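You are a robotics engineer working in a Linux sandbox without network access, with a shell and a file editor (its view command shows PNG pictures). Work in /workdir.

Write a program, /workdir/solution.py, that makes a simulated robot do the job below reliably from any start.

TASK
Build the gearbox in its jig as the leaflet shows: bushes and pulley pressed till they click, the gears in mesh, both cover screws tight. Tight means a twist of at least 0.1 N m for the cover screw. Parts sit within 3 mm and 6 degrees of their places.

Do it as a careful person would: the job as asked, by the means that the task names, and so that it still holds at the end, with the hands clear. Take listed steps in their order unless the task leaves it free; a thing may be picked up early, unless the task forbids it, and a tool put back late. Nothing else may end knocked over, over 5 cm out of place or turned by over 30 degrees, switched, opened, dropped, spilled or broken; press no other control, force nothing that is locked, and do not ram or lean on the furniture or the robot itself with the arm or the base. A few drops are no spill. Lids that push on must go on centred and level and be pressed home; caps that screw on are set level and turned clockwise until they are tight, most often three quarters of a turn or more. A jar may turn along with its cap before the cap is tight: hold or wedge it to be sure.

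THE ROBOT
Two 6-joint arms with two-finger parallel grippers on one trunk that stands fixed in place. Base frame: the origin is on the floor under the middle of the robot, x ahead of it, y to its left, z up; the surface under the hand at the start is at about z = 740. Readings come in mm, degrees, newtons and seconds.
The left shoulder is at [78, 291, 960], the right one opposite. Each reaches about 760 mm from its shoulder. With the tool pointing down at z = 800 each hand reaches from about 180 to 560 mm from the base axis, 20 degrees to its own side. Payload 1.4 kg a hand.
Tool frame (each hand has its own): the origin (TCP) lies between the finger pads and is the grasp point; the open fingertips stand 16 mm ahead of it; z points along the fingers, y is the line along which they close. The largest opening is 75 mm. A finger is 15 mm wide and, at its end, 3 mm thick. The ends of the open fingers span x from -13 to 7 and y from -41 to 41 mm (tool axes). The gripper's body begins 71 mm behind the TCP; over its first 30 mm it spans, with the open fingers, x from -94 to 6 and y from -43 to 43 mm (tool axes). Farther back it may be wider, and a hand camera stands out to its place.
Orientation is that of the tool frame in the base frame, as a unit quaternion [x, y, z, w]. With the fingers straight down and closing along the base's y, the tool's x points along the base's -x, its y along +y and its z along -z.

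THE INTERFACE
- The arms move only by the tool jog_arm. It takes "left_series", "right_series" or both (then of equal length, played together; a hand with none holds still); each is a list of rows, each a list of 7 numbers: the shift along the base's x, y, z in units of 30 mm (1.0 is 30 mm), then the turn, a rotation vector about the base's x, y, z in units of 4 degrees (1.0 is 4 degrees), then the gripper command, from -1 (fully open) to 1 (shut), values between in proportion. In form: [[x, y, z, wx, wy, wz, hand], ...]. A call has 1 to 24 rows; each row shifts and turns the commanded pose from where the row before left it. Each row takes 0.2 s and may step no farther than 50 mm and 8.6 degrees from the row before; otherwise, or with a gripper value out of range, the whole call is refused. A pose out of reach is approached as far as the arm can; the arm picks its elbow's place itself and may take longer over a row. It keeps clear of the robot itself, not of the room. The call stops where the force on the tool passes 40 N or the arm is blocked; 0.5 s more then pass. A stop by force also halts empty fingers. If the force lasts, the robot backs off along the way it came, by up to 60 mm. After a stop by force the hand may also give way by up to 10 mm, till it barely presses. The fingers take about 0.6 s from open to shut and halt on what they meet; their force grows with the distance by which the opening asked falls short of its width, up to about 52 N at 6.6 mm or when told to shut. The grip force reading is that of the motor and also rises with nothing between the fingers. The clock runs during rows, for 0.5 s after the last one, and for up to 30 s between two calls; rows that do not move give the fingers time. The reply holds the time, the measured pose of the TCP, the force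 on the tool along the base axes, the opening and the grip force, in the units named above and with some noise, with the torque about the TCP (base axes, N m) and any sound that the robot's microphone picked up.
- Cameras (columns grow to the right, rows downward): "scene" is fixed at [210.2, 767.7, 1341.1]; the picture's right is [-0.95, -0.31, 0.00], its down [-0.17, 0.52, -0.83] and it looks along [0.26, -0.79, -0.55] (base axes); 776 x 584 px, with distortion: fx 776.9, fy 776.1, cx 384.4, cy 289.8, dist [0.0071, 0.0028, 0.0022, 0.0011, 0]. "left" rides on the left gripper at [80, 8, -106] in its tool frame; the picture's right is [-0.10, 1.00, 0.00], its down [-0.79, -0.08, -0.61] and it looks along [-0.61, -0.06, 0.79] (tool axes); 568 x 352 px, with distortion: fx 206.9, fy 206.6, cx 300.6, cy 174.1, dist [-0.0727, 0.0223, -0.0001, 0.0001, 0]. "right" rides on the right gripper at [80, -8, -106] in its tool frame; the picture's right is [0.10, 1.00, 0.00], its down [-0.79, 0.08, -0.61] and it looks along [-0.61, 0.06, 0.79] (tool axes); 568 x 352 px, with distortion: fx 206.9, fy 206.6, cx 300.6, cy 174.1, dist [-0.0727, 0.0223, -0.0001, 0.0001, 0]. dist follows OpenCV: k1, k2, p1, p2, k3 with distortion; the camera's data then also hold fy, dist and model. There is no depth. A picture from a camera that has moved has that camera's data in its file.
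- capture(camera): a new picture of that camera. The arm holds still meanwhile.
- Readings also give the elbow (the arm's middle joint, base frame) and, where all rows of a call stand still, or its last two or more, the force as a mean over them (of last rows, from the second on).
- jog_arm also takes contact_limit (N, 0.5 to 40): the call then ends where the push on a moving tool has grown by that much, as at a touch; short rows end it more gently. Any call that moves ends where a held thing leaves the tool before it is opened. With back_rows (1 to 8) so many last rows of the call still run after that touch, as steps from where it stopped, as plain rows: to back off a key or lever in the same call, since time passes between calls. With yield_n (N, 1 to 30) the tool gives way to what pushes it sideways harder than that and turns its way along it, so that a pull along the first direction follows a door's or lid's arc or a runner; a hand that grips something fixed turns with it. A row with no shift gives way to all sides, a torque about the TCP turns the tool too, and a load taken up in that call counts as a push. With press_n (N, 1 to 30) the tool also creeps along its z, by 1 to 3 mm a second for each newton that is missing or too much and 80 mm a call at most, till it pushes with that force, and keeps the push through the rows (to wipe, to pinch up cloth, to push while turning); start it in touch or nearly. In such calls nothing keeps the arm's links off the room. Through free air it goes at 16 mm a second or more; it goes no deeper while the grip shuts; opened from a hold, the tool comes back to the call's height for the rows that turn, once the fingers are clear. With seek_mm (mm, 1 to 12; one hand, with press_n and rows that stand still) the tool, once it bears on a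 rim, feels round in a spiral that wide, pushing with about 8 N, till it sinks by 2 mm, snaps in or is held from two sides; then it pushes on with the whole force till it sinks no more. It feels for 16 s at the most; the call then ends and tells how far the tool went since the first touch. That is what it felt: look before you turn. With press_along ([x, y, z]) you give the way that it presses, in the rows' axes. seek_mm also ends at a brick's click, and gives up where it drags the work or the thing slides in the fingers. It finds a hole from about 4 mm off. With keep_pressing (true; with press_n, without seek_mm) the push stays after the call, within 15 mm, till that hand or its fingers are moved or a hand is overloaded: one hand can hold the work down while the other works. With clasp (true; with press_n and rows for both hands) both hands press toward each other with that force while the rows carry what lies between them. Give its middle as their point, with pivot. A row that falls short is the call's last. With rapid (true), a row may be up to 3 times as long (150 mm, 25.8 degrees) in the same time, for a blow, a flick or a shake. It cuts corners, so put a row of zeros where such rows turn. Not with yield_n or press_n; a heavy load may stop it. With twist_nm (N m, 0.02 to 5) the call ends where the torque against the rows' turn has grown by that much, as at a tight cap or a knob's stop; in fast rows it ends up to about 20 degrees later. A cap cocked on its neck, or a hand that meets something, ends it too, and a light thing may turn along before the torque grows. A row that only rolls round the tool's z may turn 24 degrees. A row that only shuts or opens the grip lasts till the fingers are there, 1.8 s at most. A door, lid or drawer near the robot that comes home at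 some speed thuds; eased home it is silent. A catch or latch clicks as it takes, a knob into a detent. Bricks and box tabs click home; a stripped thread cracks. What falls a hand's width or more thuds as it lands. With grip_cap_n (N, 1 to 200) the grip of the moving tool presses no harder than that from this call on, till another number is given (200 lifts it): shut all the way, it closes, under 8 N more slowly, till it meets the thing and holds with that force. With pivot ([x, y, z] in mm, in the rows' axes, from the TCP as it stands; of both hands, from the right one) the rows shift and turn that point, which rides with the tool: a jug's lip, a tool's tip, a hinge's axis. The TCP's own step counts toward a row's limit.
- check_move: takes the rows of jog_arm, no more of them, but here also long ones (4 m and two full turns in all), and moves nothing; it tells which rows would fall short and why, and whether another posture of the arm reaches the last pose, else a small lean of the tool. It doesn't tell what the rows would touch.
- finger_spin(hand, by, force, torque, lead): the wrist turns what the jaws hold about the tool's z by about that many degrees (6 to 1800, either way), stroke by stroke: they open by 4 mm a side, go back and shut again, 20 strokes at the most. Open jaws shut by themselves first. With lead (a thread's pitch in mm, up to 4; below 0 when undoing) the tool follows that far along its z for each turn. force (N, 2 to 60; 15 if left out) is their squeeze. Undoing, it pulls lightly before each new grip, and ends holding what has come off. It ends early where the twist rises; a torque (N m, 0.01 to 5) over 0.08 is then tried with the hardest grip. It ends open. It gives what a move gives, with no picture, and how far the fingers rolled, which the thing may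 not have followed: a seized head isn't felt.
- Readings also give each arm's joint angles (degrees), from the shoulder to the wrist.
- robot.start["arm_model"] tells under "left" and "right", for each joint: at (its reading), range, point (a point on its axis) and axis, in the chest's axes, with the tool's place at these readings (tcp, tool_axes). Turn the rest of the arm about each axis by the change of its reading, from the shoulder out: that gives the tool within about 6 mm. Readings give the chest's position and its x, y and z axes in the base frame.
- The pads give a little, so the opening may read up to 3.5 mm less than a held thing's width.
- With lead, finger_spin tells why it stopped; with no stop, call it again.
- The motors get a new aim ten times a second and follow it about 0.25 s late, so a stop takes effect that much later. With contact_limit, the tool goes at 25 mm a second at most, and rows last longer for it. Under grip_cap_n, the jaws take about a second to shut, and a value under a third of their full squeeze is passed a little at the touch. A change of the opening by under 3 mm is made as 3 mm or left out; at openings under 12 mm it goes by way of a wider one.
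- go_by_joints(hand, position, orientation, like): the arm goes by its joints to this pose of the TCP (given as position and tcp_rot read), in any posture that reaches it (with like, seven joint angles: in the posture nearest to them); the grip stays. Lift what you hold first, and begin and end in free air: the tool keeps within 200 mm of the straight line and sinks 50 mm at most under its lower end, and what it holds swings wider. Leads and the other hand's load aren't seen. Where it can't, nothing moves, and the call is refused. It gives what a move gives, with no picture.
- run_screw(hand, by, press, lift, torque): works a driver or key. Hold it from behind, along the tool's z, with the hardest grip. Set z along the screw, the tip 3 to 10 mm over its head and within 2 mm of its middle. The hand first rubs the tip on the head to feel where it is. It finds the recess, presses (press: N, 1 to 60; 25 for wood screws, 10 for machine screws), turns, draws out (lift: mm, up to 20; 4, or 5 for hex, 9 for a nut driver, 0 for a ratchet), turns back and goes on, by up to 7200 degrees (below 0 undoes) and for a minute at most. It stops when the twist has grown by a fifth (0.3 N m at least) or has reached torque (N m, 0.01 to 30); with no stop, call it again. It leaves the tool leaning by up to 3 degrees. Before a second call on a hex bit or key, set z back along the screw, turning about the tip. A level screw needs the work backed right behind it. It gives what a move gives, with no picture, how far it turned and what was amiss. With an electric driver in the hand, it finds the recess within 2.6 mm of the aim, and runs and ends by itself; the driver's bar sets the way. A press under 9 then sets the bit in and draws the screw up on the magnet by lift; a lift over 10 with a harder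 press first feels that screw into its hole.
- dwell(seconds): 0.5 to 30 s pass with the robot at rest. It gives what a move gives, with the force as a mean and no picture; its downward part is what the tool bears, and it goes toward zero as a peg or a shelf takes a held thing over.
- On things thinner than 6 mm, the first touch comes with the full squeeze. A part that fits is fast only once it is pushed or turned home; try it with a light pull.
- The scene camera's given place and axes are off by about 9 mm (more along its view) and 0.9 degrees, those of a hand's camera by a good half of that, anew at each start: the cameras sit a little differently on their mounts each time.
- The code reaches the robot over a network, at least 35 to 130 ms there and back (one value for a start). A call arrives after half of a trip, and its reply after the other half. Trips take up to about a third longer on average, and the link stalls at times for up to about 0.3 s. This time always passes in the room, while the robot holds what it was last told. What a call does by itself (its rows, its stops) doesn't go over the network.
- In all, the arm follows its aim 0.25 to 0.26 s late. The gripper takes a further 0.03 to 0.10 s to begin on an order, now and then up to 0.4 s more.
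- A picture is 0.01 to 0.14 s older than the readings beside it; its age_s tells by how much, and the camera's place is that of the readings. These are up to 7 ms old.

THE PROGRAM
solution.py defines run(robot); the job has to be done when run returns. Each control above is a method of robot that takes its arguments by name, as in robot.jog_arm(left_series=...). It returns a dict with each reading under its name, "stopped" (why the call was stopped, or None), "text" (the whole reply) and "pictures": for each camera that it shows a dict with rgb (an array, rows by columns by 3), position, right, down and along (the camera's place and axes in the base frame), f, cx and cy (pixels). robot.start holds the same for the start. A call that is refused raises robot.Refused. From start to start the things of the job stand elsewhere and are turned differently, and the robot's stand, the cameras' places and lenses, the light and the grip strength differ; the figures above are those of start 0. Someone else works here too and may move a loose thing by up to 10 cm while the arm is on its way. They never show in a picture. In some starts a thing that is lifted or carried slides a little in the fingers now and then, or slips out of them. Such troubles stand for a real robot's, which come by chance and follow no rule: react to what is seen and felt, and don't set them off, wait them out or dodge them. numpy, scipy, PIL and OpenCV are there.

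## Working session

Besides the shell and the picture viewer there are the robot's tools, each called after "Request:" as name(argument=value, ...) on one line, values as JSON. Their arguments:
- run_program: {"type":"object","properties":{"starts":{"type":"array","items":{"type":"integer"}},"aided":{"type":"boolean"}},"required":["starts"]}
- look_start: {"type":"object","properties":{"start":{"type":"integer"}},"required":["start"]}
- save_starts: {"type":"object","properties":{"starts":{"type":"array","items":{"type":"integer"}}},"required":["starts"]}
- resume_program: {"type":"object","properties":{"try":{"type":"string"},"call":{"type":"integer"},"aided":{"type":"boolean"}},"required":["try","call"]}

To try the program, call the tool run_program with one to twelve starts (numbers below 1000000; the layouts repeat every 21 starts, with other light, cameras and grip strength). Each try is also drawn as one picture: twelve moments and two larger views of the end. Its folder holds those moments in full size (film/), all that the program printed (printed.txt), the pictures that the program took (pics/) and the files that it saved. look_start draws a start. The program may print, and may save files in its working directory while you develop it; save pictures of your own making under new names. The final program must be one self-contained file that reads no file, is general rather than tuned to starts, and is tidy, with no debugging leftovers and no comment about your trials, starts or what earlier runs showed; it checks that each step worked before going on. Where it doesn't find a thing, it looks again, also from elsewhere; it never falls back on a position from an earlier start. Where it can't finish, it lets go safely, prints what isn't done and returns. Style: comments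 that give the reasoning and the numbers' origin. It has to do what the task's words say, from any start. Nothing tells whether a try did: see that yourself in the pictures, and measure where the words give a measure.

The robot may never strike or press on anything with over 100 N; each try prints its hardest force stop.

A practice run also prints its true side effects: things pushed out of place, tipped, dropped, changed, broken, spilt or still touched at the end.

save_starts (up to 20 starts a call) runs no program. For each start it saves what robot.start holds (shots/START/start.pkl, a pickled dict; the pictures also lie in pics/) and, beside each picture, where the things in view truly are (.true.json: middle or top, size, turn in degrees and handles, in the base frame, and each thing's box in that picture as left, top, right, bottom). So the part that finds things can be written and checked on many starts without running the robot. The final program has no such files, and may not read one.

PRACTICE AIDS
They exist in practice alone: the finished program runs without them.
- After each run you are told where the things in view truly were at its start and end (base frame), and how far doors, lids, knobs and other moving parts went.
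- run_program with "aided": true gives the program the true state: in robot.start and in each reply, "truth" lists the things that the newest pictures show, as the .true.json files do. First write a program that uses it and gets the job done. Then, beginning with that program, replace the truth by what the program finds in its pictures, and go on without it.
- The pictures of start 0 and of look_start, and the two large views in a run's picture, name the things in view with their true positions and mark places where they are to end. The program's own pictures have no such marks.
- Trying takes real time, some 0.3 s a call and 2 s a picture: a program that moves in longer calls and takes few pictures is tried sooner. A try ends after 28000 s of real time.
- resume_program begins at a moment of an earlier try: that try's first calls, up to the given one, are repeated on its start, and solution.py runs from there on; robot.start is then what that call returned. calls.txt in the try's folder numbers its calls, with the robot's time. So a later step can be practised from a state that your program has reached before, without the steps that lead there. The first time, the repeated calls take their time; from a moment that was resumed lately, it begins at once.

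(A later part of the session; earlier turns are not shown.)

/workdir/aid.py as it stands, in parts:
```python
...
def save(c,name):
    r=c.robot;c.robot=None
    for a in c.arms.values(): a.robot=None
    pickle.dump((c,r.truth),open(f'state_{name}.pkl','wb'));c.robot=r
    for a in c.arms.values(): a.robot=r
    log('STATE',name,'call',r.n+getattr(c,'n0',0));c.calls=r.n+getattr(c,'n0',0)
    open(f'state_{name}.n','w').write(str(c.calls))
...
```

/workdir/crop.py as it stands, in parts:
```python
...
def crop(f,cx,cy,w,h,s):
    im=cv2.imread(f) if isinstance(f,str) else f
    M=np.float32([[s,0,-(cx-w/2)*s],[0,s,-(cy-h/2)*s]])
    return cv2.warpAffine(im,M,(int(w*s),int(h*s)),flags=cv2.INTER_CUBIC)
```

View /workdir/v/end044.png

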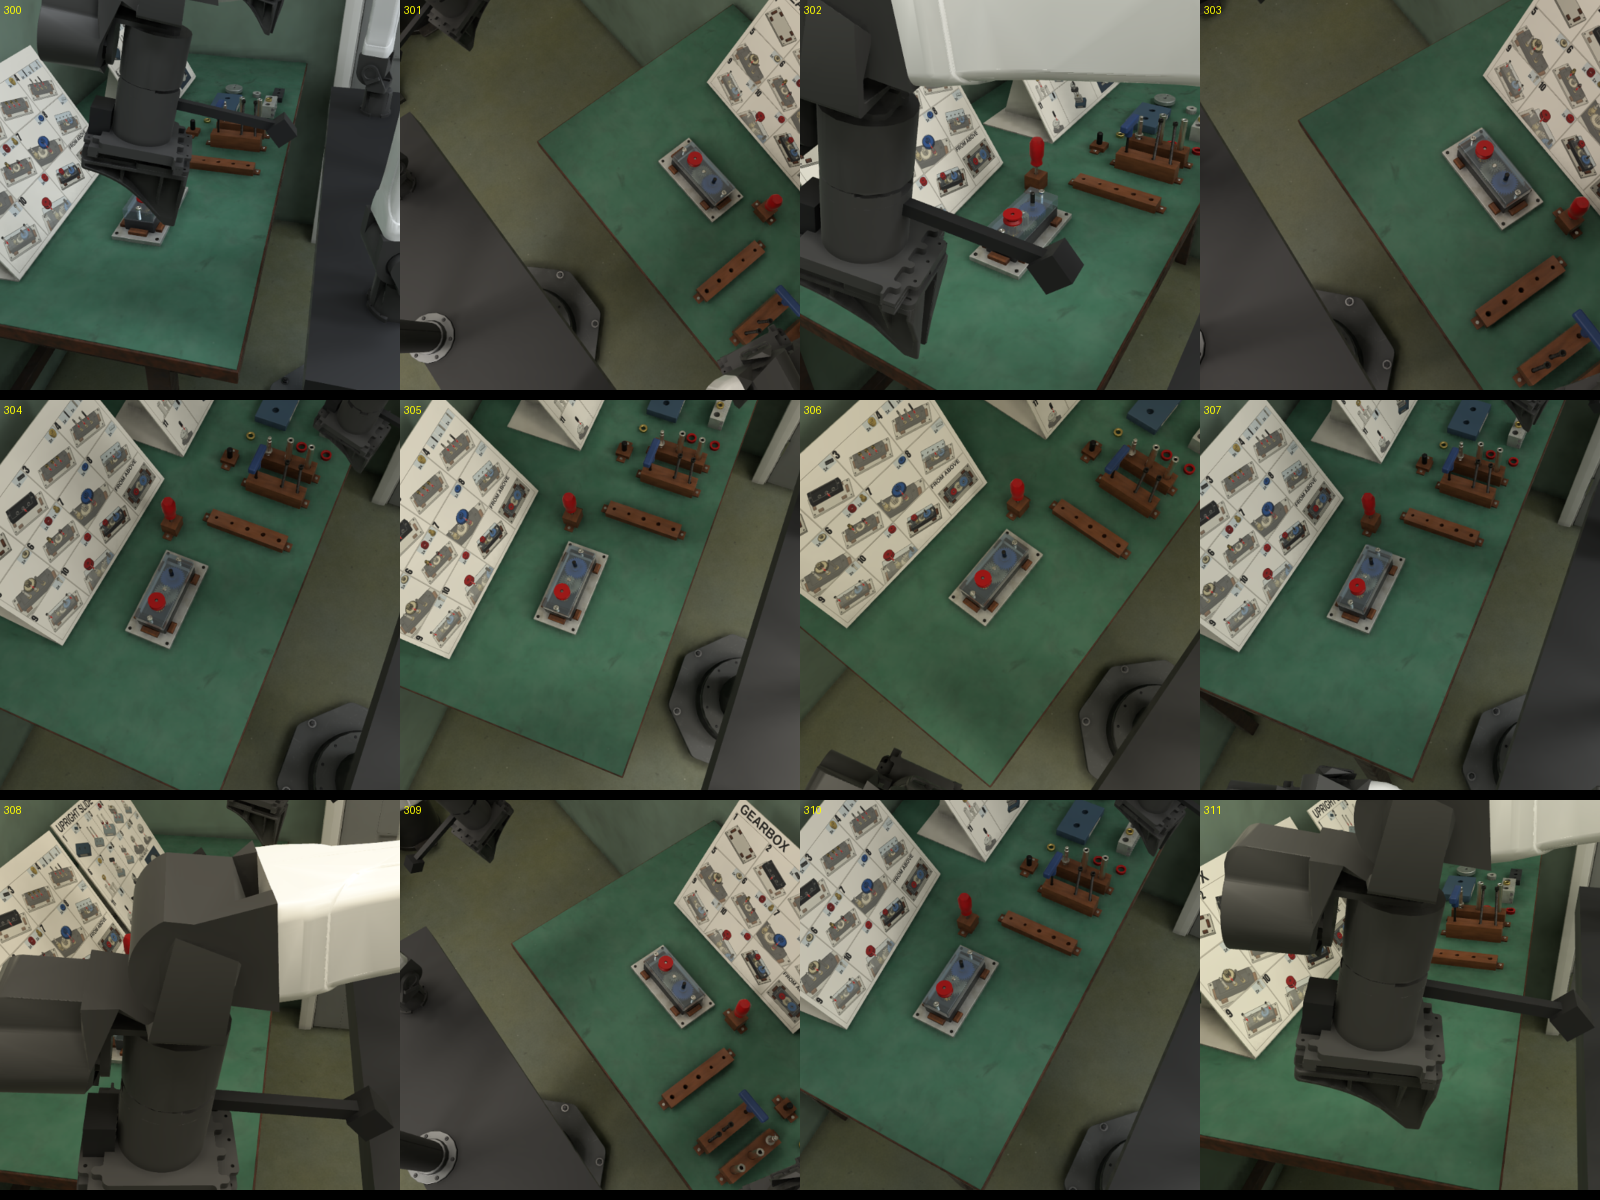

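View /workdir/v/hand044.png

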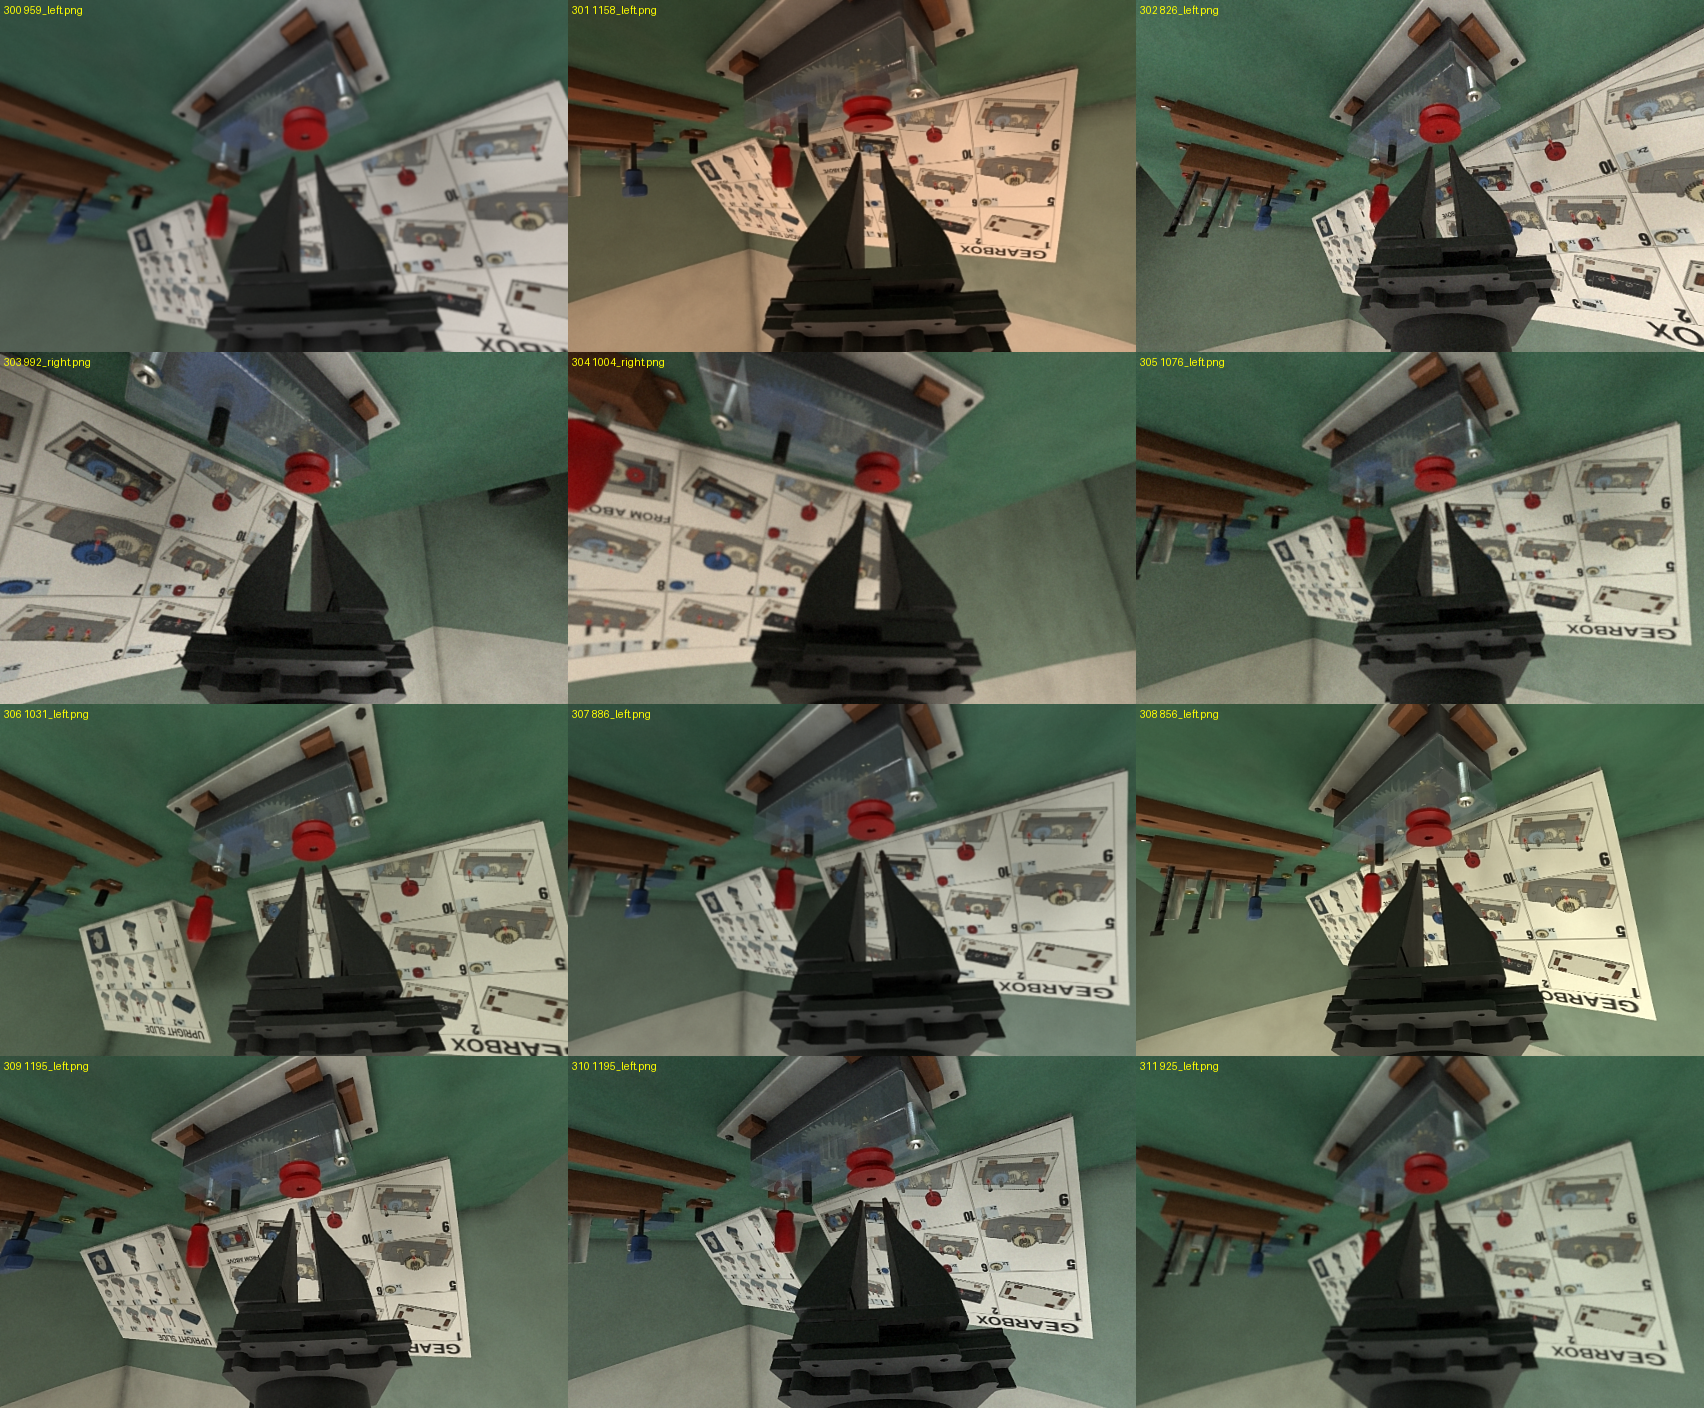

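```bash
cd /workdir; sed -n 1,20p solution.py; echo ...; grep -n -E "^\s*(import|from) " solution.py; echo "--- file/debug use:"; grep -n -E "open\(|pickle|np\.load|imread|imwrite|truth|tell\(|sys\.|os\.|time\.sleep|TODO|XXX" solution.py; echo "--- prints:"; grep -n "print(" solution.py; echo "--- trial words:"; grep -n -i -E "\b(start [0-9]|run [0-9]|layout|earlier run|experiment|tuned|debug|practice|simulat)" solution.py; echo "--- comments:"; grep -n -o -E "#.*" solution.py | grep -v -- '------' | cut -c1-170; python3 - <<'E'
from PIL import Image
im=Image.open('/workdir/runs/044_start306/pics/1031_left.png').convert('RGB').crop((390,110,568,220)).rotate(180).resize((1068,660),Image.LANCZOS)
im2=Image.open('/workdir/runs/044_start308/pics/856_left.png').convert('RGB').crop((340,70,500,190)).rotate(180).resize((880,660),Image.LANCZOS)
W=Image.new('RGB',(1948,660));W.paste(im,(0,0));W.paste(im2,(1068,0));W.save('/workdir/v/a.png')
E
```

```text
"""Builds the gearbox in its jig.

The hand cameras find the jig and the parts by fitting models of their outlines to the pictures. The same pictures
teach each arm how far its true pose is from its readings. A planner picks the hand, the grip and the lean that reach
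both a part and its place. Each part is felt into its place and then checked: by sight, by its click, or by its twist.
"""
import functools
import itertools

import cv2
import numpy as np
from scipy.spatial import ConvexHull
from scipy.spatial.distance import cdist
from scipy.spatial.transform import Rotation

# Lengths are mm, angles degrees, forces N. A pose is a 4 x 4 matrix.
TABLE = 740.0                       # height of the bench top, from the robot's description
UP = np.array([0.0, 0.0, 1.0])
SIDES = ("left", "right")
OTHER = {"left": "right", "right": "left"}
...
7:import functools
8:import itertools
10:import cv2
11:import numpy as np
12:from scipy.spatial import ConvexHull
13:from scipy.spatial.distance import cdist
14:from scipy.spatial.transform import Rotation
850:    from the jig, so the base's nudge also takes up the error of the jig's first sighting."""
--- file/debug use:
--- prints:
2091:                print(f"Trying again: {trouble}.")
2350:                print(f"While clearing away: {trouble}.")
2363:            print("The gearbox is built.")
2365:            print(f"Gave up: {trouble}. Not done:", ", ".join(step.name for step in LEAFLET if step not in self.built))
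--- trial words:
--- comments:
16:# Lengths are mm, angles degrees, forces N. A pose is a 4 x 4 matrix.
17:# height of the bench top, from the robot's description
110:# Link lengths and limits as robot.start["arm_model"] gives them. Joint angles are counted so that
111:# both arms share one formula: swing, shoulder, elbow, wrist pitch, wrist side tilt, roll.
163:# Near full stretch a degree of bend is worth little reach, so count 1.5 mm of reach as a degree.
208:# The outline of a rounded edge runs round the centre line of the rounding.
229:# The side faces the eye between two tangent lines, `half` either way of its bearing.
308:# A shade is log(red / green), log(blue / green) and the log of the brightness, each less that of the
309:# bench in the same picture, which takes out light and colour cast. For each material: the middles and
310:# spreads of its shades, measured in pictures. Metal mirrors what is near it, and the cover shows what is under it.
338:# the offset calms the grain in the dark
368:# with hue counting double
441:# The models are good to half a millimetre, so close to the lens misses are counted in coarser pixels.
447:# Probe 1.5 pixels to either side: an edge counts where two materials meet, one of them
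448:# this thing's, and nothing else stands in front.
486:# A lens blurs the light itself, so the edge lies where that, not the picture's value, changes
487:# fastest from the one side's colour to the other's.
489:# Round steel fades into the bench that it mirrors, so there only the hue marks the edge.
503:# pixels; neighbouring edge points err together, so more than one point's scatter
639:# A view counts by its pixels per square mm there.
700:# all the room that it may take, till it has been seen
728:# What stands in the rack and the holder: its place from the jig's middle, and the depth of its hole.
732:# Masses in kg from volume and material; the other parts are too light to matter.
735:# Cross-sections of a finger in the tool frame, measured in pictures from the other hand: z, the x of
736:# its front and back edges, and how far the inner and the outer face lie from the pad at these edges.
817:# how far it must rise to be free
818:# the arm and the tool's pose of each grasp that led nowhere
856:# What stays unexplained from picture to picture, and between a finger's outline and its model.
864:# its middle in the tool frame, and its mass
877:# Rough masses of upper arm, forearm, wrist and gripper, and what the gripper carries.
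929:# The first pictures are the most varied, the last ones are nearest to the work in hand.
956:# Degrees by which friction holds each joint behind its command, measured in free air.
958:# N m for each degree that a joint is held off its command, measured by pressing on the bench.
1058:# Droop stays within about a degree. What goes beyond is the robot's own count of the command, which drifts.
1101:# mm: at full speed the arm strays up to 8 mm from its way
1102:# mm: it comes to rest within 4 mm of its aim
1103:# mm: enough to swing the joints any way for a start
1104:# Straight ways out of a tight place: up, up aslant, and nearly level.
1114:# The forearm counts as seven balls of 48 mm radius.
1160:# Near both ends the arm is slow and needs less room. Higher up, the trunk leaves more of it.
1175:# parts that are no longer where they were
1176:# things whose pose is sure enough to place a camera by
1177:# room that may hold things not yet found
1208:# degrees, for things 230 mm away
1209:# Where the landmarks are not close to where they should be, they are sought more widely.
1345:# The loose parts in the order in which they are sought, the plainest first: how many there are, their
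1346:# materials, the height at which they show best, and their least width and their area at that height.
1350:# from the jig: just inside the bench's edges, the leaflet and the other kit
1351:# a part's outline matches by 0.6 to 0.9 where it lies, and under 0.3 elsewhere
1389:# Each: how far to the arm's side of the jig to aim, from how far, the hand's pitch and its yaw from the arm's plane.
1432:# Of a screw whose head overhangs the bench's near edge, the chart shows only the shank.
1437:# in one of the case's holes, but not yet pressed
1480:# From afar, a blurred edge between brown and green looks as grey as a screw.
1521:# For each part: the width where it is held, and how far above its foot the fingers end, as a rule and at most.
1527:# for an arm that would otherwise fall short with the cover or the driver
1533:# A fingertip's two corners are rounded by 3 mm about these points.
1553:# The finger's edges slope evenly, and the camera sees best, at a pitch of about 15 degrees.
1568:# Standing a screw up adds 85 degrees to the pitch, so it is best taken at -30. One that lies
1569:# badly can be fetched by its two ends, or by its shank, which needs room to swivel.
1613:# The fingertips come close to whatever the part stands on, so the lowest pose counts less.
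1679:# A flatter hand can't see into the case and lets the bush tip over; a steeper one presses it poorly.
1682:# What overhangs the bench's edge hangs lower than reckoned, so the pads keep 8 mm inside it.
1752:# A rest on the way costs time and one more grasp, and a shaft won't stand on the bench.
1783:# Where to try a part that misses its hole, in mm outward along the camera's view and across it. The chamfers
1784:# catch it from a millimetre off. The camera judges distance worst, and a part that bears down slides outward.
1800:# From afar the head of a lying part is easily taken for its foot.
1814:# The camera looks 34 degrees flatter than the fingers point: under 20 degrees, a look from above comes first.
1828:# A nearly stretched arm sticks and overshoots.
1840:# The pads centre the part and square it to them; in their plane it stays as it stood.
1853:# A shaft that slides along itself changes its outline only at the ends.
1907:# It meets the rim that early only if it has slid down between the pads.
1972:# The tip slides on the bench: from any higher it would topple a bush.
1983:# A bush that has fallen over is first stood up on the bench.
2015:# A bush that has missed its hole may now be anywhere in the case.
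2023:# On its way a part may have pushed others aside.
2040:# A grasp that has failed will fail again if the part has not moved.
2111:# The leaflet's order, with the kit's measures.
2118:# mm that a screw's head stands proud before it is turned; the pitch is 1 mm
2119:# N m to feel for in one stroke after another. The task asks for 0.1; a weak grip may slip before the first of these.
2128:# the part that each finished step has put in
2156:# Steps of 0.38 of a tooth never come back to the same place.
2171:# A screw may have swivelled about its head, which its own hand's camera can't see: it is soon taken afresh.
2178:# A bush runs in freely to a millimetre above its seat. Much higher, it stands on the hole's chamfer.
2182:# A close fit binds now and then; a small twist frees it.
2187:# A shaft can't fall out of its bush, and may be home after all if it has slid in the fingers.
2227:# Of like parts, one that is in the case already goes first, and one that has given trouble goes last.
2237:# Lost right over its place, it may well have fallen into it.
2248:# The pulley is pressed to both sides of its shaft.
2305:# The count of turns is finer than the picture, unless the screw has not followed.
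2308:# The pads reach down past the head, and press the screw into its thread at first.
```

View /workdir/v/a.png

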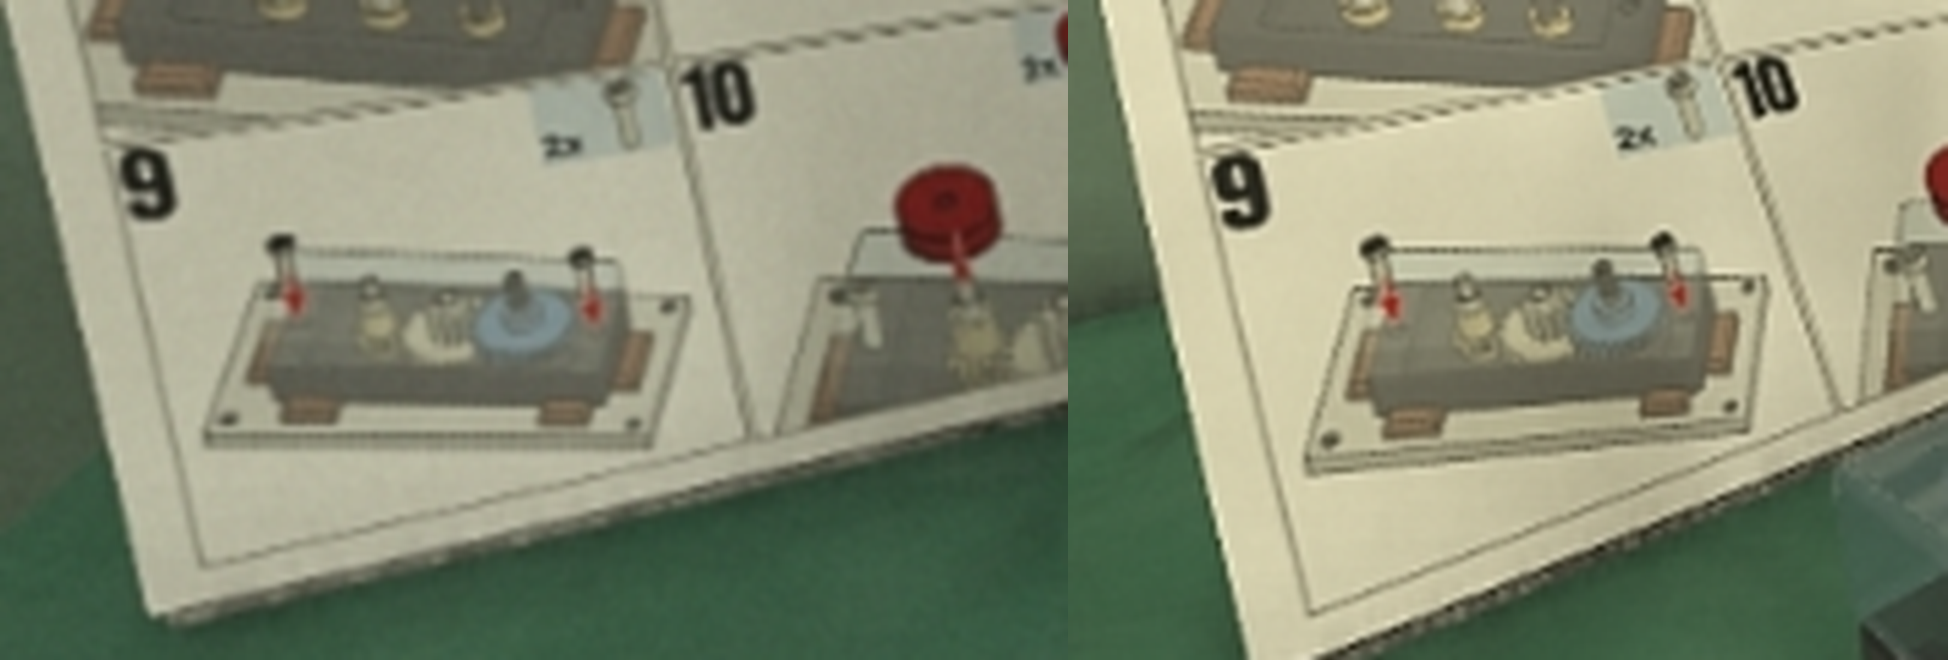

